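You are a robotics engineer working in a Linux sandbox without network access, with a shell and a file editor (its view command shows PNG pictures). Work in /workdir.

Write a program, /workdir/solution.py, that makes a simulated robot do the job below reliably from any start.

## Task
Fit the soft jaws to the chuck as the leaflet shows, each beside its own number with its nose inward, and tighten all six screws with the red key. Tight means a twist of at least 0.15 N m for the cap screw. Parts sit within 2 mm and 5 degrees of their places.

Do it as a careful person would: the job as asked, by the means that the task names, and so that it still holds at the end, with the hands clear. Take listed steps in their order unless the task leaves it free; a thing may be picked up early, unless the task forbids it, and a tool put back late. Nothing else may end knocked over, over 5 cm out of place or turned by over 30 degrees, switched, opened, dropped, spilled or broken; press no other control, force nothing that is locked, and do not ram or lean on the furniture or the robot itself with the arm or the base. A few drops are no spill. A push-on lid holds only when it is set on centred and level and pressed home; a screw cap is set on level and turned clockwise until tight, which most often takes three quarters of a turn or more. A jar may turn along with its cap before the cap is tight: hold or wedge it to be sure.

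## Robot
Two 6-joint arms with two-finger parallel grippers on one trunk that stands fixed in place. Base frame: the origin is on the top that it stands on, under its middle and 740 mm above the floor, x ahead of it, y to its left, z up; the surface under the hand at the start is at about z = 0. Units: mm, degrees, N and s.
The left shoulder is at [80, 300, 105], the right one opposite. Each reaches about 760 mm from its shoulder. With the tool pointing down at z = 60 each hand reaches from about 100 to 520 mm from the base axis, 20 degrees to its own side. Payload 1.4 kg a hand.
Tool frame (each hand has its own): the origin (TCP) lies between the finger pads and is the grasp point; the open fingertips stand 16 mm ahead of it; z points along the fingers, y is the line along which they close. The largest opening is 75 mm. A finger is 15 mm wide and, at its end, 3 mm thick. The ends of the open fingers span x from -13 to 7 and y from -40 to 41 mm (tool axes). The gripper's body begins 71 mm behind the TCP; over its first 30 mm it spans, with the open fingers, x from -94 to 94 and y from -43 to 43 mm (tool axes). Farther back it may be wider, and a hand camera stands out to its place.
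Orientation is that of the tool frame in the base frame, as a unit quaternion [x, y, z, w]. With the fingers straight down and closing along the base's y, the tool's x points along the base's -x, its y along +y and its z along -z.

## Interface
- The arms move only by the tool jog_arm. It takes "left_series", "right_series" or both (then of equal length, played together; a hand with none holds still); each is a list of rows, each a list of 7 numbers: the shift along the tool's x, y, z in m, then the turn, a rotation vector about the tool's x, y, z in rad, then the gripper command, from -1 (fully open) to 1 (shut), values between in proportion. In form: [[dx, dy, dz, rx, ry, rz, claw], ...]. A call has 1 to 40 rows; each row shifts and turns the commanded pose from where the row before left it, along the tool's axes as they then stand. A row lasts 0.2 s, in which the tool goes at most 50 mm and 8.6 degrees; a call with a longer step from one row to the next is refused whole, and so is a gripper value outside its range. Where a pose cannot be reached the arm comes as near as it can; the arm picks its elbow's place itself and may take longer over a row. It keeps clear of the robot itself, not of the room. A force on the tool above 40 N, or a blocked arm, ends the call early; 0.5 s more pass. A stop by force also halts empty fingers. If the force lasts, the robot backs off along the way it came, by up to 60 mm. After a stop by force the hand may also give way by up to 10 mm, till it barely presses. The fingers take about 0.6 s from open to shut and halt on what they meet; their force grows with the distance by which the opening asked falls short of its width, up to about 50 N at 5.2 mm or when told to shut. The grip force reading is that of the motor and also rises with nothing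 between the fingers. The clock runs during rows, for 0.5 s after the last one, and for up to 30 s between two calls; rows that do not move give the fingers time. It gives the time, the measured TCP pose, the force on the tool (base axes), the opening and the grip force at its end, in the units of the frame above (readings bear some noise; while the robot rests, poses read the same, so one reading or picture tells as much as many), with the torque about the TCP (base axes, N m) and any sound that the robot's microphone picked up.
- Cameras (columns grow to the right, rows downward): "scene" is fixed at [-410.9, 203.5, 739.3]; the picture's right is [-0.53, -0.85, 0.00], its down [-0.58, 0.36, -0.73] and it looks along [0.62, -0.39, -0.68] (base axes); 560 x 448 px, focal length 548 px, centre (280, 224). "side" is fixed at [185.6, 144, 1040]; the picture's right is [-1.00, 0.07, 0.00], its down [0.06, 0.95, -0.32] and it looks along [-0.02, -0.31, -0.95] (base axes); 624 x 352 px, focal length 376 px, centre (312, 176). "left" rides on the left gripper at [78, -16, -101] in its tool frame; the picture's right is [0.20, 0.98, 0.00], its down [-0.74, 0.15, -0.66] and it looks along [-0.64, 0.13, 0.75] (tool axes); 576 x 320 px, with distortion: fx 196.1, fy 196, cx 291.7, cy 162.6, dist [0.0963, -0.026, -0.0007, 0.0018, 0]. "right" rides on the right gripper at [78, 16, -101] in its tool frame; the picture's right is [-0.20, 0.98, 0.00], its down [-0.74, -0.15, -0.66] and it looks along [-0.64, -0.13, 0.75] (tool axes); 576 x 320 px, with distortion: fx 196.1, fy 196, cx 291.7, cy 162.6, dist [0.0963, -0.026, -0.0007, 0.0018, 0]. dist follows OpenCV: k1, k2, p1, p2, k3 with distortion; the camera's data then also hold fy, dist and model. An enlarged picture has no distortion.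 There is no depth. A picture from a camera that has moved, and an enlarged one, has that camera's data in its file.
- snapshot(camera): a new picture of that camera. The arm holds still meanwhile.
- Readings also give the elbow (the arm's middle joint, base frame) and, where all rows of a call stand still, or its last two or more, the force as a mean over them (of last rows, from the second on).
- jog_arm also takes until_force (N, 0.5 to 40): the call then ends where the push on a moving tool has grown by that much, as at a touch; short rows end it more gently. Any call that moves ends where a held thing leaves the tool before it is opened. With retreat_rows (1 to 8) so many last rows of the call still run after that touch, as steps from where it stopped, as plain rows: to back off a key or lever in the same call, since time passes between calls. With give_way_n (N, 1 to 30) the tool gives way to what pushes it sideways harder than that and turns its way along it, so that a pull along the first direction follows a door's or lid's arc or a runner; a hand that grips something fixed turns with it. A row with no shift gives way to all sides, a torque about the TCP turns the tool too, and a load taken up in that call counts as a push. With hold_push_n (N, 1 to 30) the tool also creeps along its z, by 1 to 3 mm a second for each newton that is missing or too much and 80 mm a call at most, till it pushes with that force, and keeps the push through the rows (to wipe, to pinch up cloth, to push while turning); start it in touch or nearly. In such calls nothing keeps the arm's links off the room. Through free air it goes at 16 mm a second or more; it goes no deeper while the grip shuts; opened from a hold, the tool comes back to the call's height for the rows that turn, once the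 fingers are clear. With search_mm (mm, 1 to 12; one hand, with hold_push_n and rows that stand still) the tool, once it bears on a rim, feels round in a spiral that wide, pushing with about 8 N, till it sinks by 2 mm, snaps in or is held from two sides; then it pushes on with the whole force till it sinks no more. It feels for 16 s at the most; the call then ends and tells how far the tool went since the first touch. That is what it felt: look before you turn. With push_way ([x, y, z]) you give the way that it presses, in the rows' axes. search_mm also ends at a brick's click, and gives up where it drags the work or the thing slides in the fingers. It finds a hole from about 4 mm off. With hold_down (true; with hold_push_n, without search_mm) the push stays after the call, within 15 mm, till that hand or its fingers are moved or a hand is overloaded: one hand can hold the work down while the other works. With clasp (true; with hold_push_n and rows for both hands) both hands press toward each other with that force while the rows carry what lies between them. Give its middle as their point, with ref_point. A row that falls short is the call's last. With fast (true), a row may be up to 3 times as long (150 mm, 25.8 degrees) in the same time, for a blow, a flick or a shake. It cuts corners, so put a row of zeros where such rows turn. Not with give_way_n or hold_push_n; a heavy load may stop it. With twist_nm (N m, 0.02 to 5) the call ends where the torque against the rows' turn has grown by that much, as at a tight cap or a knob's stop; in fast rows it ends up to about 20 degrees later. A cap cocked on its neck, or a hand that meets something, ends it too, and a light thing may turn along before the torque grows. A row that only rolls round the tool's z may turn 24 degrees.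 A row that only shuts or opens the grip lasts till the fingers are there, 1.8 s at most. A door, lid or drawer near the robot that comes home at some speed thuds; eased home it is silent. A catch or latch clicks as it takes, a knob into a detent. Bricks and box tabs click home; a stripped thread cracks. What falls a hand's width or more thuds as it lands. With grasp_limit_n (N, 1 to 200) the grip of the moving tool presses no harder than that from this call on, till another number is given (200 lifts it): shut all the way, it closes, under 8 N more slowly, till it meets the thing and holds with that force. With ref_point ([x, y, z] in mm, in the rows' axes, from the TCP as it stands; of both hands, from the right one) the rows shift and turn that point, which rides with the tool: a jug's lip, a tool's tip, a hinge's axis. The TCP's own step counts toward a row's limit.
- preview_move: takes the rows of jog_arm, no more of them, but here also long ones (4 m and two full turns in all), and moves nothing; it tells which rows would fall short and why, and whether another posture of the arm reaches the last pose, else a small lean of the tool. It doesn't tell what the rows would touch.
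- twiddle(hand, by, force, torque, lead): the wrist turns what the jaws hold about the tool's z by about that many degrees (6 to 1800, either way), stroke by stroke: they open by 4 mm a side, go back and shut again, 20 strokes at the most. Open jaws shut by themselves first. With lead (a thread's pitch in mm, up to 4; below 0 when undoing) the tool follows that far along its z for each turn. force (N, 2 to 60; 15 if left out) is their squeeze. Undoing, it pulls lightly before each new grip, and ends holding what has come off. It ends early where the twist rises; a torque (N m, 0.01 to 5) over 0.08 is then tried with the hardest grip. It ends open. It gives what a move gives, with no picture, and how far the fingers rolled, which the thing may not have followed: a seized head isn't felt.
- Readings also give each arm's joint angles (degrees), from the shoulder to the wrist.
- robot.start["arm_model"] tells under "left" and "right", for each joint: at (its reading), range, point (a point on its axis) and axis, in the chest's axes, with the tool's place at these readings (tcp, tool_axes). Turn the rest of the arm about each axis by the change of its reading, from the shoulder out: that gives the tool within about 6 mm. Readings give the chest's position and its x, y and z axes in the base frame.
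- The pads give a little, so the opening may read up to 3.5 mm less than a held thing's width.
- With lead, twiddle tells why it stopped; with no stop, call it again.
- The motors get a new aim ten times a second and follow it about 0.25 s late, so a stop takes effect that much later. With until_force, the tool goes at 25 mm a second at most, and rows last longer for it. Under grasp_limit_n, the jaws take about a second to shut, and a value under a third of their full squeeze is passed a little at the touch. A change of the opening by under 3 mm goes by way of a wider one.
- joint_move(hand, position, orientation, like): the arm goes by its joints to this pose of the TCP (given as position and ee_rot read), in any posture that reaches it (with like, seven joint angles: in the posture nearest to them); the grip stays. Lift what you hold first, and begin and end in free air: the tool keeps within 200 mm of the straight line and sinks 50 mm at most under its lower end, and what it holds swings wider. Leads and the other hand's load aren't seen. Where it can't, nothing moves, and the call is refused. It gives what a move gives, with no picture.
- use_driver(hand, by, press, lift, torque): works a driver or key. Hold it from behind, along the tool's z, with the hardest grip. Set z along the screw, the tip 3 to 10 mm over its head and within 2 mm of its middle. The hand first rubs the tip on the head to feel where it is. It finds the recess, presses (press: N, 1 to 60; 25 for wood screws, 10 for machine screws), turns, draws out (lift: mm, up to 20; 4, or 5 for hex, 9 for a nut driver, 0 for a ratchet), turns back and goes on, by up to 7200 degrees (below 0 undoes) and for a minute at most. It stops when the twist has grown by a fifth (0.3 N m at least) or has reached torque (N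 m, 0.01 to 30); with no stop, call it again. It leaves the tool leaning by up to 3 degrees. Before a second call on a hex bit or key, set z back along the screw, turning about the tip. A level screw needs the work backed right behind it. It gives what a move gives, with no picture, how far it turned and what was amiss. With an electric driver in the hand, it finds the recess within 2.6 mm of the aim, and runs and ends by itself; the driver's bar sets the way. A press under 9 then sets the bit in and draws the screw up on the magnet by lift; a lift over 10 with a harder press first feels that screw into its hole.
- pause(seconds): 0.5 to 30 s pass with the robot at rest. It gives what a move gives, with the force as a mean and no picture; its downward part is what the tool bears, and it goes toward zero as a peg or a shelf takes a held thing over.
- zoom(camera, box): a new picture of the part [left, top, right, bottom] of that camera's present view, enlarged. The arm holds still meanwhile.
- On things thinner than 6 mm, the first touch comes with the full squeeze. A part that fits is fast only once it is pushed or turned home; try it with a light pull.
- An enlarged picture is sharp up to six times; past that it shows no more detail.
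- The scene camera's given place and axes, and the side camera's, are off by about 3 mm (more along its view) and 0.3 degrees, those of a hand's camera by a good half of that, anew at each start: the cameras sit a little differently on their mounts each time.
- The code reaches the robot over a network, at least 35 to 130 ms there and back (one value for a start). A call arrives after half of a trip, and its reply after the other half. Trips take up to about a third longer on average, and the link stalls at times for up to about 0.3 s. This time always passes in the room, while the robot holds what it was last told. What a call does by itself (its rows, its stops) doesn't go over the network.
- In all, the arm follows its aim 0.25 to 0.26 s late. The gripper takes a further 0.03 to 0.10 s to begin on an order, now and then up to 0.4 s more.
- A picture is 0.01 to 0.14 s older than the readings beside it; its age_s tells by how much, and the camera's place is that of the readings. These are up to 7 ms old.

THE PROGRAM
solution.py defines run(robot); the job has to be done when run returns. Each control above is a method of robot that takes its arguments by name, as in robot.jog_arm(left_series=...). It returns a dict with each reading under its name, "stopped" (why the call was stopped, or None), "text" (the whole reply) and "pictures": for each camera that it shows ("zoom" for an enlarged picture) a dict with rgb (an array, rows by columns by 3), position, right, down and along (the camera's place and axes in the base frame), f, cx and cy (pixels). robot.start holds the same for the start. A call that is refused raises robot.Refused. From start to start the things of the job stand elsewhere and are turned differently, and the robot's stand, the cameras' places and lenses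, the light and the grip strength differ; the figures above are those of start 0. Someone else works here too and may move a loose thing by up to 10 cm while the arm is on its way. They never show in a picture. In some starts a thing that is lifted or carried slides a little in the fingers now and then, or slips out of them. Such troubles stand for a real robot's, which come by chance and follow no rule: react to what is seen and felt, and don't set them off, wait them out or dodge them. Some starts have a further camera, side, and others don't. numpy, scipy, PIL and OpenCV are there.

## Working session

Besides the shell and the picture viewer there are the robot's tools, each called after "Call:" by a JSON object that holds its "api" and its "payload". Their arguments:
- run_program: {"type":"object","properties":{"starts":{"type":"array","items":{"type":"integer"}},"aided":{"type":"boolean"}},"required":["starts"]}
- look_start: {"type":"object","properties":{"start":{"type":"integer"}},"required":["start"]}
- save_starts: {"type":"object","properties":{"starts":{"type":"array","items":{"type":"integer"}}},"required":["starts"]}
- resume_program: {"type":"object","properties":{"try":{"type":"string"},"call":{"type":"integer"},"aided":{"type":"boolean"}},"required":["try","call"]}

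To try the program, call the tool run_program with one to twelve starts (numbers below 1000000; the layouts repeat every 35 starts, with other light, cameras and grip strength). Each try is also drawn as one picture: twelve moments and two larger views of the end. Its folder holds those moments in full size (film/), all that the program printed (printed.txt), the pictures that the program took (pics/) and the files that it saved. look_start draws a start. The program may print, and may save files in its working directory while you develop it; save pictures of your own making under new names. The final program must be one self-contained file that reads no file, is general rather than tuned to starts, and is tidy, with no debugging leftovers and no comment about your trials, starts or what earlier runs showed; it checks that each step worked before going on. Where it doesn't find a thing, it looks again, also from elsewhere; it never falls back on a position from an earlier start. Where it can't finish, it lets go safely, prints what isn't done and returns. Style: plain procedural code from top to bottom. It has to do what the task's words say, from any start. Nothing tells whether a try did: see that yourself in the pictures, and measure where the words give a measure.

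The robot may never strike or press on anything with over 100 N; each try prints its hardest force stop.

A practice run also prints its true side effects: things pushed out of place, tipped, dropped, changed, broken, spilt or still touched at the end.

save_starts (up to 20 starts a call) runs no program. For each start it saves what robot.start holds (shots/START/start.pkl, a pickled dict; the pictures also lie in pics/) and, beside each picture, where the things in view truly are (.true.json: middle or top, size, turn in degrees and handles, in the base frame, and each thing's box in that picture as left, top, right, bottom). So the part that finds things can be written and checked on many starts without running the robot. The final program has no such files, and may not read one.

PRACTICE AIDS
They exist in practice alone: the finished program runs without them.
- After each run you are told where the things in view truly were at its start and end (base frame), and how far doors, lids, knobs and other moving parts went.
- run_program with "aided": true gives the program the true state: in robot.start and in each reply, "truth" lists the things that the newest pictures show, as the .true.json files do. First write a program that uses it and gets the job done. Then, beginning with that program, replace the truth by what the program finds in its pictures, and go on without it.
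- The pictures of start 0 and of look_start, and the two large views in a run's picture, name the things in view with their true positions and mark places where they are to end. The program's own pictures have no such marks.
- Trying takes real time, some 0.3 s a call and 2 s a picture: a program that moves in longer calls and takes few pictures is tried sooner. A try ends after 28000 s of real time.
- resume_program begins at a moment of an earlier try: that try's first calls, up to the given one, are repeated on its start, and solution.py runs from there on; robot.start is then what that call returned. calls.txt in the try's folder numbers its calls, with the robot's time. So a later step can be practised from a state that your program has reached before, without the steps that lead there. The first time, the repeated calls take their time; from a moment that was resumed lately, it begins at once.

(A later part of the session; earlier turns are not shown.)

```bash
cd /workdir/dev; cat m5.py
```

```text
from m4 import *

# ---------------------------------------------------------------- looking round


def wide_view(arm):
    return prepare(look(arm, box=[0, 0, *arm.size]), arm.mount)


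def peaks(picture, colour, sigma, least, most=12):
    """Pixels of small patches that stand out in this colour, strongest first."""
    plane = picture.rgb.astype("f4") @ np.array(colour, "f4")
    if colour is DARK:
        plane = -60 * np.log(15 - plane)
    blob = cv2.GaussianBlur(plane, (0, 0), sigma) - cv2.GaussianBlur(plane, (0, 0), 3 * sigma)
    blob[picture.hidden > 0] = 0
    width = 2 * int(2.5 * sigma) + 1
    v, u = np.nonzero((blob >= cv2.dilate(blob, np.ones((width, width)))) & (blob > least))
    order = np.argsort(-blob[v, u])[:most]
    return np.c_[u, v][order].astype(float)


def spot_chuck(picture):
    """The best place for the chuck that pairs of coloured labels suggest: (score, pose)."""
    chuck, best = make_chuck(np.eye(4)), (0., None)
    labels = [polar(62, 30 + 120 * k) for k in range(3)]
    spots = [at_height(picture, peaks(picture, HUES[k], 2.5, 14, 8), CHUCK_TOP) for k in range(3)]
    for k in range(3):
        known = labels[(k + 1) % 3] - labels[k]
        for a in spots[k]:
            for b in spots[(k + 1) % 3]:
                if abs(np.linalg.norm(b - a) / np.linalg.norm(known) - 1) < .25 and np.linalg.norm(a - picture.pose[:3, 3]) < 520:
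                    yaw = (np.arctan2(*(b - a)[1::-1]) - np.arctan2(*known[1::-1])) / DEG
                    T = flat(*(a + b) / 2, yaw) @ frame(-labels[k] - known / 2)
                    found = fit([picture], T, chuck.outline, (20, 20, 20, 4, 4, 6), reaches=(6, 4, 2.5, 2))
                    if found.count > best[0]:
                        best = found.count, found.pose
    return best


def table_map(pictures, middle, half, step, z=0.):
    """The pictures laid on a level plane: their colours (NaN where unseen) and the plane's points."""
    axis = np.arange(-half, half + 1, step)
    points = np.stack([*np.meshgrid(middle[0] + axis, middle[1] + axis), np.full((len(axis),) * 2, z)], -1)
    layers = []
    for picture in pictures:
        X = apply(inverse(picture.pose), points)
        layers.append(np.where(in_sight(picture, X)[..., None], sample(blurred(picture, 1.), pixels(picture, X)), np.nan))
    return np.array(layers), points


def spot_leaflet(pictures, chuck):
    """The card stands behind the chuck and faces the robot. Its foot is a long straight border between the table and white paper."""
    layers, points = table_map(pictures, chuck.pose[:2, 3], 480, 4.)
    white, n = layers.min(-1), len(points)
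    seen = np.isfinite(white)
    white = (np.nansum(white, 0) / np.maximum(seen.sum(0), 1)).astype("f4")
    planes = np.dstack([white, seen.any(0).astype("f4")])
    best = (0., None)
    for yaw in np.arctan2(*chuck.pose[1::-1, 3]) / DEG + np.arange(-160, 21, 2):
        M = cv2.getRotationMatrix2D(((n - 1) / 2,) * 2, yaw, 1)
        turned = cv2.warpAffine(planes, M, (n, n))

        def mean(width, dx, dy):
            box = np.roll(cv2.blur(turned, (width, 4)), (-dy, -dx), (0, 1))
            return box[..., 0] / np.maximum(box[..., 1], .01), box[..., 1]
        (paper, a), (table, b) = mean(105, 0, 3), mean(105, 0, -2)
        score = (paper - table) * np.minimum(np.minimum(a, b) / .7, 1)
        for side in (-1, 1):
            (inner, a), (outer, b) = mean(5, side * 49, 3), mean(5, side * 57, 3)
            score += .2 * (inner - outer) * np.minimum(a, b)
        score[:n // 2 + 20] = score[n // 2 + 90:] = score[:, :n // 2 - 75] = score[:, n // 2 + 75:] = 0
        v, u = np.unravel_index(np.argmax(score), score.shape)
        if score[v, u] > best[0]:
            best = score[v, u], flat(*chuck.pose[:2, 3], 0, yaw) @ frame((4 * (u - (n - 1) / 2), 4 * (v - (n - 1) / 2) + 96, 0))
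    return best


def lookout(arm, heading, radius=180., roll=0.):
    return frame(np.r_[arm.base, 0] + polar(radius, heading, 195.), facing(heading, radius / 9 - 12) @ spin(2, roll * DEG))


def bearing_of(arm, point):
    return np.arctan2(point[1] - arm.base[1], point[0] - arm.base[0]) / DEG


def of_kind(arm, *kinds):
    return [t for t in arm.things if t.kind in kinds]


def locate(picture, thing, poses, reach, spread, level=True):
    """Search for the thing within reach (mm) of these poses, then fit it. spread as for fit."""
    scale = picture.f / np.linalg.norm(poses[0][:3, 3] - picture.pose[:3, 3])
    score, T = slide(picture, poses, thing.outline, reach * scale, level or None)
    coarse = max(4., reach * scale / 6)
    found = fit([picture], T, thing.outline, spread, reaches=(coarse, (coarse + 3) / 2, 3, 2.5, 2.5))
    found.score = score
    return found


def viewpoints(arm, point, spot, yaws, tilts, leans, margin):
    """Free poses from which the point lies at that spot of the tool's frame, with their joint readings."""
    yaw, tilt, lean = grid(bearing_of(arm, point) + np.array(yaws), tilts, leans)
    R = facing(yaw, tilt, lean)
    poses = frame(point - R @ np.array(spot, float), R)
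    spare, free = rate(arm, poses, floor=arm.floor)
    poses = poses[(spare > 3) & (free > margin)]
    return poses, joints_for(arm, poses)


def spread_out(arm, poses, q, count):
    """That many of the poses, as unlike as can be, in an order that keeps the way short."""
    chosen = [np.argmin(span(q, arm.q))]
    while len(chosen) < min(count, len(q)):
        chosen.append(np.argmax(np.min([np.linalg.norm((q - q[k]) * [1, 1.5, 1.5, 1, 1.2, .7], axis=1) for k in chosen], 0)))
    here, order = arm.q, []
    while chosen:
        order.append(chosen.pop(np.argmin(span(q[chosen], here))))
        here = q[order[-1]]
    return poses[order]


def sight(arm, thing, reach, hide=()):
    """Look at a thing that stands about where it is thought to be. Returns the picture and the fit."""
    picture = view(arm, outline_points(thing), 4 + reach, hide)
    return picture, locate(picture, thing, [thing.pose], reach, (reach, reach, reach, 4, 4, 5), False)


def calibrate_on(arm, thing, height, spot, count):
    point = apply(thing.pose, (0, 0, 0 if thing.kind == "chuck" else 20))
    poses, q = viewpoints(arm, point, spot, range(-105, 106, 15), (-10, 0, 10, 20, 30, 40, 50), (-25, -12, 0, 12, 25), 12)
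    if len(poses) == 0:
        raise Trouble("no place to look at the " + thing.kind + " from")
    for T in spread_out(arm, poses, q, count):
        travel(arm, T)
        picture, found = sight(arm, thing, 14)
        dbg("cal", round(found.share, 2), found.count, between(thing.pose, found.pose)[:3], arm.q / DEG)
        if found.share > .55 and found.count > 70:
            note_sighting(arm, picture, found)
            calibrate(arm, thing, height)
    dbg("calibrated", len(arm.samples), arm.bias / DEG, arm.sag / DEG, between(arm.stated_mount, arm.mount) / [1, 1, 1, DEG, DEG, DEG], thing.pose[:3, 3], yaw_of(thing.pose))


def find_chuck(arm):
    """Sweep the table with the hand's camera; find the chuck and the leaflet, and calibrate on the chuck."""
    here, pictures, chuck = true_pose(arm), [], None
    bearing, radius = bearing_of(arm, here[:3, 3]), np.linalg.norm(here[:2, 3] - arm.base)
    raised = frame(np.r_[arm.base, 0] + polar(radius - 15, bearing, max(here[2, 3], 150)), facing(bearing, 10))
    play(arm, eased(arm.aim, np.clip(joints_for(arm, np.array([raised, lookout(arm, bearing)])), LOW, HIGH), 12))
    for heading in (-45, -15, 10, 35, 60, 85):
        play(arm, eased(arm.aim, [joints_for(arm, lookout(arm, heading))], 12))
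        pictures.append(wide_view(arm))
        count, T = spot_chuck(pictures[-1])
        if count > 130:
            chuck = make_chuck(T)
            picture, found = sight(arm, chuck, 5)
            note_sighting(arm, picture, found)
    if chuck is None:
        raise Trouble("the chuck isn't found")
    calibrate(arm, chuck, CHUCK_TOP)
    leaflet = make_leaflet(np.eye(4), 25)
    arm.things += [chuck, leaflet]
    for berth in (25, 8):
        for picture in pictures:
            picture.pose = true_pose(arm, picture.q) @ arm.mount
        leaflet.pose, leaflet.berth = spot_leaflet(pictures, chuck)[1], berth
        dbg("leaflet", leaflet.pose[:2, 3], yaw_of(leaflet.pose))
        if berth == 25:
            calibrate_on(arm, chuck, CHUCK_TOP, (25, 0, 105), 9)
    arm.things.append(make_wall(chuck, leaflet))
    return chuck


def park(arm):
    """Fold the arm, then swing it away to its own side."""
    side, folded = 1 if arm.hand == "left" else -1, lookout(arm, arm.q[0] / DEG, 170)
    if side * arm.q[0] < 60 * DEG and rate(arm, folded[None], floor=arm.floor)[1][0] > 5:
        travel(arm, folded)
        play(arm, eased(arm.aim, route(arm, joints_for(arm, lookout(arm, side * 85, 170))), 12))
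    travel(arm, lookout(arm, side * 100, 230))


def behind(picture, points, things):
    """Which of these points are hidden by the things."""
    eye = picture.pose[:3, 3]
    return distance(points[:, None] + np.linspace(0, 1, 80)[:, None] * (eye - points[:, None]), things).min(1) < 0


def suspects(arm, picture, spots, height, far, screens):
    """The points at this height which these pixels show, unless too far off or behind things of those kinds."""
    points = at_height(picture, spots, height)
    points = points[np.linalg.norm(points - picture.pose[:3, 3], axis=1) < far]
    return points[~behind(picture, points, of_kind(arm, "mast", "leaflet", *screens))]


def box_about(point, half, low=0, high=0):
    return point + np.c_[tuple(grid((-half, half), (-half, half), (low, high)))]


def hue_number(colour):
    """Which of the three label colours this is most like."""
    tint = colour - colour.mean(-1, keepdims=True)
    return np.argmax(tint @ unit(np.array([[1, -.42, -.58], [.55, .4, -.95], [-1, .1, .9]])).T, -1)


def spot_jaw(arm, picture, k):
    """Enlarge each patch of this jaw's colour until one proves to be the jaw."""
    spots = peaks(picture, HUES[k], 2., 9, 14)
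    spots = spots[hue_number(blurred(picture, 1.)[spots[:, 1].astype(int), spots[:, 0].astype(int)]) == k]
    for point in suspects(arm, picture, spots, 22, 560, ("chuck", "block", "key", "holder", "jaw"))[:3]:
        close, jaw = view(arm, box_about(point, 55), 2), make_jaw(k, np.eye(4))
        found = locate(close, jaw, [flat(*point[:2], 0, yaw) for yaw in range(0, 360, 12)], 26, (20, 20, 10, 3, 3, 10))
        label = sample(blurred(close, 1.), project(close, apply(found.pose, np.c_[tuple(grid((-3, 3), (-8, 8), (30,)))]))[None])
        dbg("jaw?", k, point, round(found.score, 2), round(found.share, 2), found.count, found.pose[:3, 3], round(yaw_of(found.pose)))
        if found.share > .62 and found.count > 45 and hue_number(label[0].mean(0)) == k:
            jaw.pose = flat(*at_height(close, project(close, apply(found.pose, 24 * UP)), 24)[:2], 0, yaw_of(found.pose))
            return arm.things.append(jaw)


def spot_jaws(arm, picture):
    for k in {0, 1, 2} - {jaw.number for jaw in of_kind(arm, "jaw")}:
        spot_jaw(arm, picture, k)
    return len(of_kind(arm, "jaw")) == 3


def spot_key(arm, picture):
    """Enlarge each red patch until one proves to be the key's handle, standing in its holder."""
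    for point in suspects(arm, picture, peaks(picture, RED, 4., 8, 8), KEY, 750, ("chuck", "jaw"))[:3]:
        close, key, bearing = view(arm, box_about(point, 50, -80, 15), 2), make_key(np.eye(4), 36), bearing_of(arm, point)
        found = locate(close, key, [flat(*point[:2], 10, bearing + yaw) for yaw in range(-84, 90, 12)], 35, (30, 30, 3, 1.5, 1.5, 10))
        dbg("key?", point, round(found.score, 2), round(found.share, 2), found.count, found.pose[:3, 3], round(yaw_of(found.pose)))
        if found.share > .76 and found.count > 55:
            key.pose = flat(*at_height(close, project(close, apply(found.pose, (0, 0, 90))), 100)[:2], 10, yaw_of(found.pose))
            arm.things[:] = [t for t in arm.things if t.kind != "holder"] + [key, make_holder(key)]
            return True
    return False


def spot_block(arm, picture):
    """Enlarge each wide patch of the colour of wood until one proves to be the block."""
    for point in suspects(arm, picture, peaks(picture, TAN, 11., 12, 4), BLOCK, 600, ("chuck", "jaw", "key", "holder"))[:3]:
        layers, points = table_map([picture], point, 160, 4., BLOCK)
        tan = np.nan_to_num(layers[0] @ TAN, nan=-999)
        regions = cv2.connectedComponents((tan > (tan[38:43, 38:43].max() + np.median(tan[tan > -999])) / 2).astype("u1"))[1]
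        wood = points[regions == regions[38:43, 38:43].max()]
        if 4500 < 16 * len(wood) < 24000:
            close, block = view(arm, box_about(wood.mean(0), 90), 2), make_block(np.eye(4))
            found = locate(close, block, [flat(*wood.mean(0)[:2], 0, yaw) for yaw in range(0, 180, 6)], 45, (30, 30, 3, 1, 1, 10))
            dbg("block?", wood.mean(0), 16 * len(wood), round(found.score, 2), round(found.share, 2), found.count, found.pose[:3, 3], round(yaw_of(found.pose)))
            if found.share > .62 and found.count > 40:
                block.pose = flat(*at_height(close, project(close, apply(found.pose, BLOCK * UP)), BLOCK)[:2], 0, yaw_of(found.pose))
                return arm.things.append(block)


def rests(arm, point):
    """The ways in which a screw can stand, lean or lie about this point."""
    screws, ground = [], [0.]
    for chuck in of_kind(arm, "chuck"):
        out = np.abs(apply(inverse(chuck.pose), point)[:2]).max() - 95
        ground = [0.] * int(out > -12) + [PLATE] * int(out < 12)
    for block in of_kind(arm, "block"):
        local = apply(inverse(block.pose), point)[:2]
        out = np.abs(local) - (70, 50)
        for hole in apply(block.pose, BLOCK_HOLES[np.linalg.norm(BLOCK_HOLES[:, :2] - local, axis=1) < 34]):
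            screws.append(make_screw(frame([*(hole + .25 * (point - hole))[:2], PLATE]), BLOCK - PLATE))
        if abs(out.max()) < 28:
            ways = [yaw_of(block.pose) + (180 * (local[k] > 0), 270 - 180 * (local[k] < 0))[k] for k in (0, 1) if abs(out[k]) < 28]
            screws += [make_screw(flat(*point[:2], 16.5, way + more) @ frame(R=spin(1, 35 * DEG)) @ frame(-17.5 * UP)) for way in ways for more in (-20, 0, 20)]
        ground = ground * int(out.max() > -20) + [BLOCK] * int(out.max() < 5)
    for z in ground:
        screws += [make_screw(frame([*point[:2], z]))] * int(z < BLOCK)
        screws += [make_screw(flat(*point[:2], z + 5.4, yaw) @ frame(R=spin(1, 84 * DEG)) @ frame(-17.5 * UP)) for yaw in range(0, 360, 15)]
    return screws


def screw_view(arm, point, half):
    """An enlarged picture of a screw's place, masked where the block, the chuck and its jaws stand in front."""
    picture = view(arm, box_about(point, half, -5, 5), 2, [jaw for jaw in of_kind(arm, "jaw") if jaw.placed and point[2] < CHUCK_TOP])
    if point[2] < CHUCK_TOP:
        cover(picture, apply(of_kind(arm, "chuck")[0].pose, polar(83.5, np.arange(0, 360, 10))))
    for block in of_kind(arm, "block"):
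        cover(picture, apply(block.pose, np.c_[tuple(grid((-70, 70), (-50, 50), (BLOCK,)))]), 0, int(BLOCK) - 1)
    return picture


def darkness(picture, screw):
    """How bright the brighter parts of the screw's axis are, against what lies beside it."""
    rows, _, u, normal = lay_outline(picture, screw.pose, screw.outline)
    axis = apply(inverse(picture.pose) @ screw.pose, np.linspace(screw.sunk + 3, SCREW - 3, 12)[:, None] * UP)
    axis = pixels(picture, axis[in_sight(picture, axis)])
    if len(u) == 0 or len(axis) == 0:
        return 9.
    inside, beside = (sample(blurred(picture, 1.5), p[None])[0].mean(1) for p in (axis, u + 5 * normal))
    return np.percentile(inside, 80) / np.median(beside)


def make_out_screw(arm, pictures, point, reach, hunches=()):
    """The screw, standing, leaning or lying, that best explains these pictures of the point, if any does."""
    lifted = [Bag(**{**vars(p), "rgb": 40 * np.log(25 + p.rgb.astype("f4")), "blurs": {}}) for p in pictures]
    best, screws = (.55, None), rests(arm, point) + [make_screw(s.pose, s.sunk) for s in hunches]
    for upright, views in ((True, pictures), (False, lifted)):
        guesses = []
        for screw in [s for s in screws if (s.pose[2, 2] > .99) == upright and best[0] < .85]:
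            scores, poses = zip(*[slide(p, [screw.pose], screw.outline, reach * p.f / np.linalg.norm(point - p.pose[:3, 3]), True) for p in views])
            screw.pose = poses[-1]
            if screw.sunk or distance(apply(screw.pose, np.outer((3, 17, 31), UP)), of_kind(arm, "block")).min() > -3:
                guesses.append((np.mean(scores) - .015 * np.linalg.norm((poses[0] - poses[-1])[:3, 3]), screw))
        for score, screw in [guess for guess in sorted(guesses, key=lambda guess: -guess[0]) if guess[0] > .5][:1 if upright else 2]:
            middle = middle_of(screw)
            poses = [flat(*middle, yaw) @ frame(-middle) @ screw.pose for yaw in ([0] if upright else range(-9, 10, 3))]
            found = locate(views[-1], screw, poses, 3, (1.5, 1.5, 1.5, 1, 1, 1) if upright else (1, 1, 1, 6, 4, 1))
            screw.pose = found.pose
            dbg("screw?", point, "score %.2f share %.2f n %d dark %.2f tilt %.0f sunk %d" % (score, found.share, found.count, darkness(pictures[-1], screw), np.arccos(min(1, screw.pose[2, 2])) / DEG, screw.sunk), middle_of(screw))
            if found.share > best[0] and found.count > 32 - 8 * len(pictures) and darkness(pictures[-1], screw) < 2 * found.share - .85:
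                best = found.share, screw
    return best[1]


def stands_apart(picture, point):
    """Whether the dark patch at this point has lighter ground on most sides."""
    scale, image = picture.f / np.linalg.norm(point - picture.pose[:3, 3]), blurred(picture, 1.)
    light = sample(image, (project(picture, point) + polar(np.r_[0, np.full(16, 24 * scale)], 22.5 * np.arange(17))[:, :2])[None])[0].mean(1)
    return (light[1:] > 1.3 * light[0] + 3).sum() > 9


def spot_screws(arm, picture):
    """Enlarge each dark patch of about a screw's size."""
    for point in suspects(arm, picture, peaks(picture, DARK, 2.2, 12, 40), 20, 520, ("jaw", "key", "holder")):
        known = [Bag(pose=s.pose, solids=s.solids, berth=7) for s in of_kind(arm, "screw")]
        bodies = [Bag(pose=c.pose, solids=c.solids[:1]) for c in of_kind(arm, "chuck")]
        if len(known) < 6 and 90 < np.linalg.norm(point[:2] - arm.base) < 720 and stands_apart(picture, point) and not behind(picture, point[None], known + bodies)[0]:
            screw = make_out_screw(arm, [screw_view(arm, point, 27)], point, 14)
            if screw and distance(middle_of(screw), known) > 0:
                arm.things.append(screw)
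    return len(of_kind(arm, "screw")) == 6


def spot_tools(arm, picture):
    spot_jaws(arm, picture)
    if not of_kind(arm, "key"):
        spot_key(arm, picture)
    if not of_kind(arm, "block"):
        spot_block(arm, picture)
    return bool(of_kind(arm, "key") and of_kind(arm, "block"))


def survey(arm, middle, reach, spotter, stops):
    """Look over the table about a point, always from where most that is new shows, till the spotter has all it seeks."""
    off = np.c_[tuple(grid(*[np.arange(-reach, reach, 30)] * 2, (18,)))] + [*arm.dice.uniform(0, 30, 2), 0]
    points, away = off + [*middle[:2], 0], np.linalg.norm(off, axis=1) / reach
    hidden = (distance(points, arm.things) < 0) | (apply(inverse(of_kind(arm, "leaflet")[0].pose), points)[:, 1] > 60)
    chance = np.maximum(1 - away ** 2, 0) ** 2 * ~hidden
    heading, radius, roll = grid(range(-105, 121, 15) if arm.hand == "right" else range(-130, -39, 15), (170, 240, 310, 380), range(-90, 91, 45))
    poses = lookout(arm, heading + arm.dice.uniform(-5, 5), radius, roll)
    spare, free = rate(arm, poses, floor=arm.floor)
    poses = poses[(spare > 1) & (free > 15)]
    X = apply(inverse(poses @ arm.mount), points)
    blank = prepare(Bag(rgb=np.zeros(arm.size[::-1]), pose=arm.mount, gap=arm.gap, **arm.lens), arm.mount)
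    shown, q = in_sight(blank, X) & (np.linalg.norm(X, axis=2) < 460), joints_for(arm, poses)
    for _ in range(min(stops, len(poses))):
        k = np.argmax(shown @ chance / (1 + span(q, arm.q) / 400))
        travel(arm, poses[k])
        picture = wide_view(arm)
        dbg("lookout", arm.hand, poses[k][:3, 3], round(q[k, 5] / DEG), spotter.__name__, "%.1f of %.1f" % (shown[k] @ chance, chance.sum()))
        if spotter(arm, picture):
            return True
        chance[shown[k]] *= np.where(behind(picture, points[shown[k]], arm.things), .6, .12)
        shown[k] = False
    return False
```

```bash
cd /workdir/dev; cat m6.py m8.py m10.py
```

```text
from m5 import *

# ---------------------------------------------------------------- holding things


def rate_stack(arm, poses, heights, gap, skip, floor=0.):
    """The least joint room and clearance over these heights above the poses."""
    ratings = np.array([rate(arm, shifted(poses, h * UP), gap, skip, False, floor) for h in heights])
    return ratings[:, 0].min(0), ratings[:, 1].min(0)


def merit(spare, free, enough=(12, 10)):
    return np.where((spare > 1.5) & (free > 1), np.minimum(spare / enough[0], 1) + np.minimum(free / enough[1], 1), -9)


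def held_pose(arm):
    return true_pose(arm) @ arm.grip


def check_grip(arm, reach, spread, guesses=((np.eye(4),),)):
    """Measure how the thing lies in the hand."""
    thing = arm.held
    thing.pose = held_pose(arm)
    picture = prepare(look(arm, corners(thing), 8), None if thing.kind == "key" else arm.mount)
    found = max((locate(picture, thing, thing.pose @ slips, reach, spread, False) for slips in guesses), key=lambda found: found.share)
    dbg("in hand", round(found.share, 2), found.count, between(thing.pose, found.pose) / D6, "gap", arm.gap)
    if found.share > .55:
        arm.grip = inverse(true_pose(arm)) @ found.pose
    return found.share > .55


def check_load(arm):
    """Look at the jaw or screw in the hand; if it isn't where it was, it has slid between the fingers."""
    if arm.held.kind == "jaw":
        return check_grip(arm, 5, (3, 3, 3, 3, 5, 3)) or check_grip(arm, 22, (10, 3, 10, 3, 20, 3))
    return check_grip(arm, 4, (.7, .5, .7, 1, 1.5, 1)) or check_grip(arm, 10, (4, .5, 4, 1, 15, 1))


def close_on(arm, thing, pose, widths):
    """Shut the fingers on a thing that stands at this pose; their opening tells whether they have it."""
    before = arm.gap
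    set_gap(arm, 0)
    dbg("grasp", thing.kind, arm.gap, arm.reading[arm.hand + "_grip_force"])
    if not widths[0] < arm.gap < widths[1]:
        set_gap(arm, before)
        glide(arm, shifted(aimed_pose(arm) @ frame((0, 0, -30)), 15 * UP))
        lose(arm, thing, "wasn't caught")
    arm.held, arm.grip, thing.width = thing, inverse(true_pose(arm)) @ pose, min(arm.gap, widths[0] + 3)


def let_go(arm, gap):
    arm.held.pose = held_pose(arm)
    arm.held = None
    set_gap(arm, gap)


def tip_of(arm):
    return held_pose(arm)[:3, 3]


def held_yaw(arm, near):
    return near + wrap(yaw_of(held_pose(arm)) - near)


def station(place, yaw, push=0., lean=(0, 0, 0)):
    """A pose for the held thing, with the millimetres by which to push on it there. lean: where its top leans to, in degrees."""
    return frame(place, turn(np.cross(UP, lean) * DEG) @ spin(2, yaw * DEG)), push


def steer(arm, stations, **options):
    """Bring the held thing through these stations; where the wrist can't bend far enough, it leans a little."""
    poses, pushes = (np.array(a) for a in zip(*stations))
    for _ in range(4):
        path = joints_for(arm, poses @ inverse(arm.grip))
        excess = np.clip(path[:, 3] - HIGH[3] + .1 * DEG * pushes, 0, 3 * DEG)
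        poses[:, :3, :3] = spin(2, path[:, 0]) @ spin(1, -.8 * excess) @ spin(2, -path[:, 0]) @ poses[:, :3, :3]
    if room(path).min() < -2.5:
        raise Trouble("the " + arm.held.kind + " can't be brought there")
    return follow(arm, [q + push * pressing(arm, q, arm.grip[:3, 3]) if push else q for q, push in zip(path, pushes)], **options)


def swing(place, start, end, pace, push=0.):
    return [station(place, yaw, push) for yaw in np.linspace(start, end, int(np.ceil(abs(end - start) / pace + .01)) + 1)[1:]]


def straight(arm, level, yaw, step=4.):
    """Stations straight up or down from where the tip is."""
    tip = tip_of(arm)
    return [station([*tip[:2], z], yaw) for z in np.linspace(tip[2], level, int(abs(level - tip[2]) / step) + 2)[1:]]


def goes_on_down(arm, level, yaw):
    """Whether a tip that is pushed on a hole's mouth at this level has found the way in."""
    tip = tip_of(arm)
    if tip[2] < level - 2.8:
        steer(arm, [station([*tip[:2], level - z], yaw, 6) for z in (2, 4, 6, 7)])
        dbg("   deeper", tip_of(arm)[2] - level)
    return tip_of(arm)[2] < level - 8


def set_down(arm, pose):
    """Stand the held thing on the table."""
    foot, yaw = pose[:3, 3], yaw_of(pose)
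    travel(arm, shifted(pose, 35 * UP) @ inverse(arm.grip))
    check_load(arm)
    steer(arm, [station(foot + z * UP, yaw, push) for z, push in ((30, 0), (24, 0), (18, 0), (13, 0), (9, 0), (6, 0), (3, 0), (1, 1), (0, 3), (-1, 5), (-2, 6))])
    dbg("set down", tip_of(arm) - foot)
    steer(arm, [station(tip_of(arm), yaw)])
    let_go(arm, arm.gap + 20)
    glide(arm, shifted(aimed_pose(arm), 45 * UP))
from m7 import *

# ---------------------------------------------------------------- the jaws


def jaw_grips():
    """Poses of a jaw in the tool's frame, held by its sides with its nose out or in, and how awkward each is."""
    yaw, tilt, x = grid((0, 180), (0, 8, -8, 16, -16, 24, -24, 32, -32, 40), (4, -8, 16))
    return inverse(frame(np.c_[x, 0 * x, 24 + 0 * x], facing(yaw, tilt))), np.abs(tilt) / 100 + np.abs(x - 4) / 50


def rate_jaw_grips(arm, jaw, poses, grips):
    """The merit of each grip at each of these poses of the jaw."""
    tools = (poses[:, None] @ inverse(grips)).reshape(-1, 4, 4)
    return merit(*rate_stack(arm, tools, (0, 22, 45), 46, [jaw], -20), (12, 14)).reshape(len(poses), -1)


def find_jaws(right, chuck):
    """Look for the missing jaws where one was last seen, then round the chuck, with either hand."""
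    if len(of_kind(right, "jaw")) == 3 or "jaw" in right.hints and survey(right, right.hints.pop("jaw"), 200, spot_jaws, 3):
        return
    if not survey(right, chuck.pose[:3, 3], 480, spot_jaws, 9):
        park(right)
        try:
            survey(right.other, np.r_[right.other.base, 0] / 3 + [50, 0, 0], 330, spot_jaws, 7)
        finally:
            park(right.other)


def take_jaw(arm, jaw, grip):
    travel(arm, shifted(jaw.pose @ inverse(grip), 50 * UP))
    set_gap(arm, 46)
    picture = view(arm, box_about(middle_of(jaw), 50, -15, 15), 4)
    found = locate(picture, jaw, [jaw.pose @ flat(0, 0, 0, yaw) for yaw in (-10, 0, 10)], 25, (20, 20, 8, 3, 3, 8))
    dbg("jaw hover", round(found.share, 2), found.count, between(jaw.pose, found.pose) / D6)
    if found.share < .62 or found.count < 45:
        lose(arm, jaw, "isn't where it was seen")
    jaw.pose = flat(*apply(found.pose, 24 * UP) - 24 * UP, yaw_of(found.pose))
    T = jaw.pose @ inverse(grip)
    if merit(*rate_stack(arm, T[None], (0, 22), 40, [jaw]))[0] < 0:
        raise Trouble("the jaw can't be gripped that way")
    glide(arm, shifted(T, 28 * UP))
    heed(arm, .6)
    glide(arm, shifted(T, 8 * UP), 6)
    glide(arm, T, 3)
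    close_on(arm, jaw, jaw.pose, (22, 29))
    jaw.stood = flat(*tip_of(arm), yaw_of(jaw.pose))
    glide(arm, shifted(T, 45 * UP))
    check_load(arm)
    slid = between(inverse(grip), inverse(arm.grip))
    if np.linalg.norm(slid[:3]) > 9 or np.linalg.norm(slid[3:]) > 12 * DEG:
        set_down(arm, jaw.stood)
        raise Trouble("a jaw slid in the fingers")


def shift_jaw(arm, right, jaw, seat):
    """Move a jaw to a place from which the right hand can take it to its seat, or at least take it."""
    grips, awkward = jaw_grips()
    here, there = rate_jaw_grips(arm, jaw, jaw.pose[None], grips)[0] - awkward, rate_jaw_grips(right, jaw, seat[None], grips)[0]
    usable = here > -5
    if not usable.any():
        raise Trouble("a jaw is out of reach")
    x, y = grid(range(120, 341, 44), range(-160, 161, 40))
    spots, others = np.c_[x, y, 0 * x], [t for t in arm.things if t is not jaw]
    spots = spots[distance(spots + 15 * UP, others) > 62]
    best = (-5., None, None)
    for spot in spots[np.argsort(np.linalg.norm(spots - (jaw.pose[:3, 3] + (200, -20, 0)) / 2, axis=1))][:14]:
        poses = frame(spot, spin(2, np.arange(0, 360, 20) * DEG))
        put = np.minimum(rate_jaw_grips(arm, jaw, poses, grips[usable]), here[usable])
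        again = rate_jaw_grips(right, jaw, poses, grips)
        merits = np.minimum(put.max(1), again.max(1)) + np.maximum(np.minimum(again, there).max(1), 0)
        k = np.argmax(merits)
        if merits[k] > best[0]:
            best = merits[k], poses[k], grips[usable][np.argmax(put[k])]
        if best[0] > 3:
            break
    dbg("shift", arm.hand, best[0], None if best[1] is None else (best[1][:3, 3], yaw_of(best[1])))
    if best[1] is None:
        raise Trouble("there is no place to turn a jaw round")
    take_jaw(arm, jaw, best[2])
    set_down(arm, best[1])


def seat_jaw(arm, chuck):
    """Lower the held jaw on to its tongue, and see that it sits."""
    jaw = arm.held
    travel(arm, shifted(seat_of(chuck, jaw.number), 25 * UP) @ inverse(arm.grip))
    check_load(arm)
    jaw.pose = held_pose(arm)
    picture, found = sight(arm, chuck, 5, of_kind(arm, "jaw"))
    dbg("chuck", round(found.share, 2), found.count, between(chuck.pose, found.pose) / D6)
    seat = seat_of(found if found.share > .6 and found.count > 50 else chuck, jaw.number)
    place, yaw = seat[:3, 3], yaw_of(seat)
    steer(arm, [station(place + z * UP, yaw) for z in (20, 14, 9)])
    settle(arm, flat(*place + 8 * UP, yaw) @ inverse(arm.grip), arm.grip[:3, 3])
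    steer(arm, [station(place + z * UP, yaw, push) for z, push in ((6, 0), (4, 0), (2, 0), (0, 1), (0, 4), (0, 7), (0, 7))])
    dbg("   down", between(seat, held_pose(arm)) / D6)
    for k in range(4):
        phase = 30 * np.arange(12 * k + 1, 12 * k + 13)
        steer(arm, [station(place + polar((1.5 + k) * np.sin(a * DEG), yaw + a / 2.6), yaw + (1 + k) * np.sin(1.5 * a * DEG), 8) for a in phase])
        dbg("   rubbed", between(seat, held_pose(arm)) / D6)
        if tip_of(arm)[2] < place[2] + 1.2:
            break
    steer(arm, [station(tip_of(arm), yaw, 1)])
    let_go(arm, 42)
    glide(arm, shifted(aimed_pose(arm), 35 * UP))
    on_jaw, on_chuck = sight(arm, jaw, 5)[1], sight(arm, chuck, 5, of_kind(arm, "jaw"))[1]
    miss = between(seat_of(on_chuck, jaw.number), on_jaw.pose) / [1, 1, 1, DEG, DEG, DEG]
    dbg("seated", round(on_jaw.share, 2), round(on_chuck.share, 2), miss)
    if on_jaw.share < .55:
        lose(arm, jaw, "isn't seen on its seat")
    if (np.abs(miss) > (2, 1.5, 2, 3, 3, 3)).any():
        jaw.pose = on_jaw.pose
        raise Trouble("a jaw doesn't sit")
    jaw.pose, jaw.placed = seat_of(chuck, jaw.number), True


def fit_a_jaw(right, chuck, failures):
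    """Bring one jaw a step nearer to its seat; after failures, in other ways."""
    if not right.held:
        find_jaws(right, chuck)
        grips, awkward = jaw_grips()
        awkward += right.dice.uniform(0, .3 * min(failures, 3), len(grips))
        loose = [jaw for jaw in of_kind(right, "jaw") if not jaw.placed]
        if not loose:
            raise Trouble("a jaw isn't found")
        merits = np.array([rate_jaw_grips(right, jaw, np.array([jaw.pose, seat_of(chuck, jaw.number)]), grips) - awkward for jaw in loose])
        both, pick = merits.min(1), merits[:, 0].max(1)
        dbg("jaw merits", [j.number for j in loose], both.max(1), pick)
        jaw = loose[np.argmax(np.maximum(both.max(1), pick - 4))]
        if pick.max() < -5 or failures % 6 == 5:
            return fetch_jaw(right.other, jaw, seat_of(chuck, jaw.number))
        if both.max() < -5:
            return shift_jaw(right, right, jaw, seat_of(chuck, jaw.number))
        take_jaw(right, jaw, grips[np.argmax(both[np.argmax(both.max(1))])])
    seat_jaw(right, chuck)


def fetch_jaw(left, jaw, seat):
    """The left hand brings over a jaw that the right one can't take."""
    park(left.other)
    if len(left.samples) < 3:
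        survey(left, jaw.pose[:3, 3], 90, lambda *_: True, 1)
        picture, found = sight(left, jaw, 45)
        dbg("left sight", found.share, found.count, between(jaw.pose, found.pose) / D6)
        if found.share > .55:
            note_sighting(left, picture, found)
            calibrate(left, jaw, 0)
        calibrate_on(left, jaw, 0, (20, 0, 95), 6)
    try:
        shift_jaw(left, left.other, jaw, seat)
    finally:
        if left.held:
            set_down(left, jaw.stood)
        park(left)
from m9 import *

# ---------------------------------------------------------------- the job


def tighten_a_screw(arm, job, hole):
    """If this screw has given trouble twice, see first that it is there."""
    hole.tries += 1
    if arm.held and (hole.tries % 3 == 0 or abs(creep_of(arm)[0]) > 14):
        put_key(arm)
    if hole.tries % 3 == 0:
        check_hole(arm, hole)
    if not arm.held:
        if not of_kind(arm, "key") and not survey(arm, arm.hints.get("key", job.chuck.pose[:3, 3]), 450, spot_key, 10):
            raise Trouble("the key isn't found")
        take_key(arm, of_kind(arm, "key")[0])
        if creep_of(arm)[2] < -8:
            put_key(arm)
            raise Trouble("the key slid in the fingers")
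    tighten(arm, hole)


def look_round(arm, job):
    job.chuck = find_chuck(arm)
    park(arm.other)
    survey(arm, job.chuck.pose[:3, 3], 520, spot_tools, 12)
    find_screws(arm, job.chuck)
    find_jaws(arm, job.chuck)
    arm.floor = arm.other.floor = 60.


def next_step(arm, job):
    """Do what is due next. Returns False when nothing is left."""
    seated = [jaw for jaw in of_kind(arm, "jaw") if jaw.placed]
    if len(seated) == 3 and not job.holes:
        job.holes = list_holes(arm, seated)
    empty, slack = [h for h in job.holes if not h.screw], [h for h in job.holes if not h.tight]
    if not job.chuck:
        look_round(arm, job)
    elif len(seated) < 3:
        fit_a_jaw(arm, job.chuck, job.failures)
    elif empty:
        set_a_screw(arm, job.chuck, empty[::-1] if job.failures % 4 > 1 else empty)
    elif slack:
        tighten_a_screw(arm, job, min(slack, key=lambda hole: hole.tries))
    elif arm.held:
        put_key(arm)
    else:
        return False
    return True


def attempt(arm, job):
    """Take the next step; after a mishap, bring the hand up. Returns False when there is no going on."""
    try:
        going, job.failures = next_step(arm, job), 0
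    except (Trouble, arm.robot.Refused) as trouble:
        print("Trying again:", trouble)
        dbg("TROUBLE", trouble)
        job.failures += 1
        going = job.failures < 12
        if not arm.held:
            withdraw(arm)
    return going


def begin(robot):
    right, left = make_arm(robot, "right"), make_arm(robot, "left")
    right.other, left.other = left, right
    right.things = left.things = [make_mast()]
    right.hints = left.hints = {}
    return right, Bag(chuck=None, holes=[], failures=0)


def finish(arm, job):
    """Put down what the hand still holds, and take the arm away."""
    for _ in range(3):
        try:
            if arm.held:
                {"key": put_key, "screw": lay_screw, "jaw": lambda _: set_down(arm, arm.held.stood)}[arm.held.kind](arm)
            return park(arm) if job.chuck else None
        except (Trouble, arm.robot.Refused) as trouble:
            print("Trying again:", trouble)


def report(arm, job):
    jaws = sum(jaw.placed for jaw in of_kind(arm, "jaw"))
    screws, tight = sum(bool(hole.screw) for hole in job.holes), sum(hole.tight for hole in job.holes)
    if tight == 6 and of_kind(arm, "key") and not arm.held:
        print("Done: three jaws are fitted, six screws are tight and the key is back in its holder.")
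    elif tight == 6:
        print("Not done: the key isn't back in its holder.")
    else:
        print("Not done: %d jaws aren't fitted, %d screws aren't in and %d aren't tight." % (3 - jaws, 6 - screws, 6 - tight))


def run(robot):
    arm, job = begin(robot)
    for _ in range(90):
        if not attempt(arm, job):
            break
    finish(arm, job)
    report(arm, job)
```

```bash
cd /workdir/dev; cat m7.py
```

```text
from m6 import *

# ---------------------------------------------------------------- the key

SOCKET, PROUD, PITCH, WORK_TILT = 4.3, 6.5, 1.25, 35.


def mouth_of(hole):
    return apply(hole.jaw.pose, (hole.x, 0, 30))


def key_hold(tilt):
    """The tool's pose in the key's frame when the fingers hold its handle, at this angle to its shaft."""
    R = facing(0 * tilt, tilt)
    return frame([-12, 0, 99] - R @ [0, 0, -6], R)


def key_tilt(arm):
    return np.arctan2(arm.grip[2, 0], -arm.grip[2, 2]) / DEG


def creep_of(arm):
    """How far the key's handle has worked its way out of its place between the fingers."""
    return apply(key_hold(key_tilt(arm)) @ arm.grip, 100 * UP) - 100 * UP


def key_slips(shifts, leans):
    """Ways in which the key's handle can shift and turn between the fingers."""
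    x, lean = grid(shifts, leans)
    return frame(np.c_[x, 0 * x, 0 * x] + 100 * UP, spin(1, lean * DEG)) @ frame(-100 * UP)


def check_key(arm):
    """Measure how the key lies in the hand, in pictures of its handle and its tip. Returns the latter."""
    key, spread = arm.held, (5, 2, 5, 1, 5, 1)
    for enough in (.82, .55):
        pose = held_pose(arm)
        handle, tip = (prepare(look(arm, points)) for points in (apply(pose, np.c_[tuple(grid((-40, 40), (-9, 9), (82, 110)))]), box_about(pose[:3, 3], 22)))
        found = locate(handle, key, pose @ key_slips(0, range(-6, 7, 3)), 4, spread, False)
        found = fit([handle, tip], found.pose, key.outline, spread, reaches=(5, 3, 2.5, 2.5))
        dbg("      key", round(found.share, 2), found.count, between(pose, found.pose) / D6, "gap", arm.gap)
        if found.share > enough:
            key.pose, arm.grip = found.pose, inverse(true_pose(arm)) @ found.pose
            break
        check_grip(arm, 20, (15, 2, 15, 1, 15, 1), [key_slips((-10, 0, 10), lean) for lean in range(-15, 16, 3)])
    return tip


def take_key(arm, key):
    """Hold the key deep between the fingers, along its handle, and draw it out."""
    yaw, tilt = grid((0, -8, 8, -16, 16), np.arange(WORK_TILT, 76, 5))
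    holds, turns = key_hold(tilt), frame(R=spin(2, yaw * DEG))
    merits = merit(*rate_stack(arm, key.pose @ turns @ holds, (0, 25, 55), 44, [key]), (12, 10)) - tilt / 60 - np.abs(yaw) / 40
    best = np.argmax(merits)
    if merits[best] < -5:
        raise Trouble("the key is out of reach")
    set_gap(arm, 44)
    travel(arm, shifted(key.pose @ turns[best] @ holds[best] @ frame((0, 0, -50)), 25 * UP))
    picture, found = sight(arm, key, 16)
    dbg("key hover", yaw[best], tilt[best], found.share, found.count, between(key.pose, found.pose) / D6, found.doubt)
    if found.share < .55:
        lose(arm, key, "isn't where it was seen")
    key.pose = flat(*apply(found.pose, (0, 0, 90)) - 90 * UP, yaw_of(found.pose))
    key.home, key.tilt, key.outline = key.pose @ turns[best], tilt[best], make_key(key.pose).outline
    T = key.home @ holds[best]
    glide(arm, shifted(T, 8 * UP) @ frame((0, 0, -30)))
    heed(arm, .6)
    glide(arm, T, 5)
    close_on(arm, key, key.home, (14, 21))
    check_key(arm)
    key.home = flat(*tip_of(arm), yaw_of(key.home))
    glide(arm, shifted(T, 55 * UP), 5)
    check_key(arm)


def swivel_key(arm, tilt):
    """Change the key's angle to the fingers: grip it lightly and lever its shaft against a jaw's side."""
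    back, holds = np.sign(key_tilt(arm) - tilt), key_hold(np.linspace(key_tilt(arm), tilt, 9))
    holds = shifted(holds, (inverse(arm.grip) - holds[0])[:3, 3])
    levering = shifted(holds, np.linspace(0, -12 * back - 2, 9)[:, None] * [1, 0, 0])
    walls = np.array([jaw.pose @ flat(-4, side * 16.4, 6, 90 * side * back + a) for jaw in of_kind(arm, "jaw") for side in (-1, 1) for a in (0, -12, 12)])
    merits = np.min([merit(*rate_stack(arm, walls @ hold, (0, 45), 18, []), (15, 10)) for hold in levering[[0, -1]]], 0) - (np.arange(len(walls)) % 3 > 0) / 4
    if merits.max() < -5:
        raise Trouble("there is no room to swivel the key")
    wall = walls[np.argmax(merits)]
    clear = wall @ frame((8 * back, 0, 0))
    travel(arm, shifted(clear, 45 * UP) @ holds[0])
    glide(arm, clear @ holds[0], 6)
    glide(arm, wall @ holds[0], 3)
    play(arm, [arm.aim] * 3, grasp_limit_n=10)
    follow(arm, joints_for(arm, wall @ levering))
    play(arm, [arm.aim] * 3, grasp_limit_n=200)
    arm.grip = inverse(holds[-1])
    glide(arm, clear @ holds[-1], 5)
    glide(arm, shifted(clear, 45 * UP) @ holds[-1])
    check_key(arm)
    dbg("swivel", merits.max(), tilt, key_tilt(arm))


def feel_in(arm, mouth, yaw):
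    """Set the tip down here and there about the mouth of a hole, till it goes in."""
    for k in range(24):
        spot = mouth + spin(2, yaw * DEG) @ (polar(np.sqrt(k), 137.5 * k) * [1.6, 1.1, 0])
        steer(arm, straight(arm, mouth[2] + 5, yaw) + [station(spot + z * UP, yaw, push) for z, push in ((5, 0), (5, 0), (3, 0), (1, 1), (0, 4), (-1, 8), (-2, 8), (-2, 8))])
        dbg("   feel", k, spin(2, -yaw * DEG) @ (tip_of(arm) - mouth))
        if goes_on_down(arm, mouth[2], yaw):
            return True
    return False


def put_key(arm):
    key, home = arm.held, arm.held.home
    yaw, foot = yaw_of(home), home[:3, 3]
    for more in (0, 2, 4):
        if merit(*rate_stack(arm, (home @ inverse(arm.grip))[None], (0, 25, 55), 44, []))[0] < 0:
            swivel_key(arm, key.tilt + more)
    travel(arm, shifted(home, 55 * UP) @ inverse(arm.grip))
    check_key(arm)
    settle(arm, shifted(home, 46 * UP) @ inverse(arm.grip), arm.grip[:3, 3])
    if not feel_in(arm, foot + 40 * UP, yaw):
        steer(arm, straight(arm, foot[2] + 55, yaw))
        raise Trouble("the key doesn't find its holder")
    steer(arm, straight(arm, foot[2] + .5, yaw))
    dbg("key down", tip_of(arm) - foot)
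    if tip_of(arm)[2] > foot[2] + 12:
        steer(arm, straight(arm, foot[2] + 55, yaw))
        raise Trouble("the key sticks in its holder")
    key.outline = make_key(home, 36).outline
    let_go(arm, 44)
    glide(arm, shifted(aimed_pose(arm) @ frame((0, 0, -50)), 25 * UP))
    found = sight(arm, key, 12)[1]
    dbg("key home", found.share, found.count)
    if found.share < .55:
        lose(arm, key, "doesn't stand in its holder")


def plan_strokes(arm, head):
    """The yaws between which the arm can turn the key on this screw; at the end it may lean a little."""
    yaws = bearing_of(arm, head) + np.arange(-80, 81)
    poses = frame(head, spin(2, yaws * DEG)) @ shifted(key_hold(WORK_TILT), creep_of(arm) * [-1, 0, 0])
    spare = room(joints_for(arm, poses))
    free = clearance(arm, joints_for(arm, shifted(poses, -8 * UP)), None, of_kind(arm, "jaw", "screw"), False)
    for n in (120, 70):
        merits = [min(spare[i] + .5, spare[i - n:i].min() + 2.5, free[i - n:i + 1].min() - 3) for i in range(n, len(yaws))]
        dbg("plan strokes", n, max(merits))
        if max(merits) > 0:
            start = yaws[n + np.argmax(np.minimum(merits, 9) - np.abs(np.arange(len(merits)) - len(merits) / 2) / 100)]
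            return start, start - n
    raise Trouble("there is no room to turn the key")


def twist_on(arm):
    """The torque that the key's tip meets."""
    force, moment = (np.array(arm.reading[arm.hand + name], float) for name in ("_ft_force", "_moment"))
    return (moment + np.cross((true_pose(arm)[:3, 3] - tip_of(arm)) / 1000, force))[2]


def head_of(hole, jaw_pose):
    return apply(jaw_pose, (hole.x, 0, 30 + PROUD - min(hole.turned * PITCH / 360, 5)))


def sight_head(arm, hole):
    """Look at the key and the jaw. Returns where the top of the screw's head is."""
    picture = check_key(arm)
    for thing in of_kind(arm, "screw", "key"):
        cover_thing(picture, thing, 1.)
    found = locate(picture, hole.jaw, [hole.jaw.pose], 7, (4, 4, 4, 1.5, 1.5, 2), False)
    dbg("      jaw", round(found.share, 2), found.count, spin(2, -yaw_of(held_pose(arm)) * DEG) @ (head_of(hole, found.pose) - head_of(hole, hole.jaw.pose)))
    return head_of(hole, found.pose if found.share > .65 and found.count > 12 else hole.jaw.pose)


def drag_in(arm, head, yaw, sweep):
    """Drag the leaning tip over the head till its edge catches, turn it by sweep, and wag it upright till it drops."""
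    spare = [room(joints_for(arm, station(head, yaw, 0, polar(lean, yaw))[0] @ inverse(arm.grip))) for lean in (7, -7)]
    ahead = yaw + 180 * (spare[0] < min(0, spare[1]))
    way, side = polar(1, ahead), polar(6, ahead + 90)
    steer(arm, [station(head - 1.5 * way + z * UP, yaw, 0, lean * way) for z, lean in ((5, 4), (4, 7), (3, 7))])
    heed(arm, .5)
    drag = [station(head + x * way, yaw, push, 7 * way) for x, push in ((-1.5, 3), (-1.5, 9), (1, 9), (4, 9), (7, 9), (10, 9), (12, 9))]
    stop = steer(arm, drag + [station(head + 7 * way, yaw - a, 9, 6 * way) for a in range(5, sweep + 1, 5)], twist_nm=.25)
    yaw = held_yaw(arm, yaw) + 3 if stop else yaw - sweep
    wag = [station(head + 7 * way + np.cos(a * DEG) * side, yaw + 3 * np.sin(a * DEG), 9, (6 - a / 105) * way) for a in range(0, 720, 90)]
    steer(arm, wag + [station(head + polar(1, 90 * i), yaw + a, 12) for i, a in enumerate((4, 4, -5, -5, 0))])


def find_socket(arm, hole, yaws):
    """Set the key into the screw, at the first of these yaws and sweeps that does it. Returns the key's yaw."""
    for k, (yaw, sweep) in enumerate(yaws):
        now, above = held_yaw(arm, yaw), head_of(hole, hole.jaw.pose) + 6 * UP
        steer(arm, straight(arm, above[2], now) + swing(above, now, yaw, 8) + [station(above, yaw)])
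        head = sight_head(arm, hole)
        drag_in(arm, head + k // 2 * polar(.6, arm.dice.uniform(0, 360)), yaw, sweep)
        x, y, z = tip_of(arm) - head
        dbg("   entry", k, sweep, spin(2, -yaw * DEG) @ (x, y, z), round(held_yaw(arm, yaw) - yaw))
        if np.hypot(x, y) < 4 and z < .15 * k - 3.3:
            hole.turned += sweep / 2
            return held_yaw(arm, yaw)
    steer(arm, straight(arm, head[2] + 15, held_yaw(arm, yaw)))
    raise Trouble("the key doesn't find a screw's socket")


def reseat_key(arm, yaw):
    """While the key stands in a socket, loosen the grip and push the fingers down to their place on its handle."""
    tip, hold = tip_of(arm), shifted(key_hold(WORK_TILT), creep_of(arm) * [-1, -1, 0])
    steer(arm, [station(tip, yaw, 4)] * 2)
    play(arm, [arm.aim] * 3, grasp_limit_n=1)
    arm.grip = inverse(hold)
    try:
        for push in range(4, 37, 4):
            steer(arm, [station(tip, yaw, push)] * 3)
            if tip_of(arm)[2] < tip[2] + 1.5:
                break
        steer(arm, [station(tip, yaw, 2)] * 2)
    finally:
        play(arm, [arm.aim] * 3, grasp_limit_n=200)
    arm.grip = inverse(true_pose(arm)) @ frame(tip, held_pose(arm)[:3, :3])
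    check_key(arm)
    dbg("   reseated", push, creep_of(arm), round(key_tilt(arm), 1))


def wring(arm, yaw, end):
    """Turn on by a little at a time, till the twist is well past what is asked."""
    tip = tip_of(arm)
    for more in (3, 6, 9, 12):
        if yaw - more > end - 4:
            steer(arm, [station(tip, yaw - more, 8)] * 2)
            dbg("   wring", more, round(twist_on(arm), 2))
            if more > 3 and twist_on(arm) > .34:
                steer(arm, [station(tip, held_yaw(arm, yaw) + 4)] * 2)
                return True
    return False


def tighten(arm, hole):
    """Turn one screw down in strokes till it is tight."""
    for _ in range(3):
        if abs(key_tilt(arm) - WORK_TILT) > 7:
            swivel_key(arm, WORK_TILT)
    start, end = plan_strokes(arm, head_of(hole, hole.jaw.pose))
    known, blind = [], [(start - 10, 60)] * 3 + [((start + end) / 2 + 30, 60)] * 4
    travel(arm, flat(*mouth_of(hole) + 24 * UP, start - 10) @ inverse(arm.grip))
    for _ in range(50):
        first = find_socket(arm, hole, known + blind)
        dbg("      crept", creep_of(arm), round(key_tilt(arm), 1))
        if creep_of(arm)[2] < -3.5 or abs(key_tilt(arm) - WORK_TILT) > 4:
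            reseat_key(arm, first)
        before = tip_of(arm)
        stop = first - end > 10 and steer(arm, swing(before, first, end, 7.5, 12), twist_nm=.25)
        last = held_yaw(arm, first)
        hole.turned += first - last
        dbg("   stroke", round(hole.turned), tip_of(arm) - before, round(last - end), round(twist_on(arm), 2), bool(stop))
        hole.tight = bool(stop) and wring(arm, last, end)
        if hole.tight or hole.turned > 2800:
            break
        known = [(last + 60 * ((start - last + 3) // 60), 0)]
    steer(arm, straight(arm, mouth_of(hole)[2] + 20, held_yaw(arm, first)))
    if not hole.tight:
        raise Trouble("a screw doesn't get tight")
```

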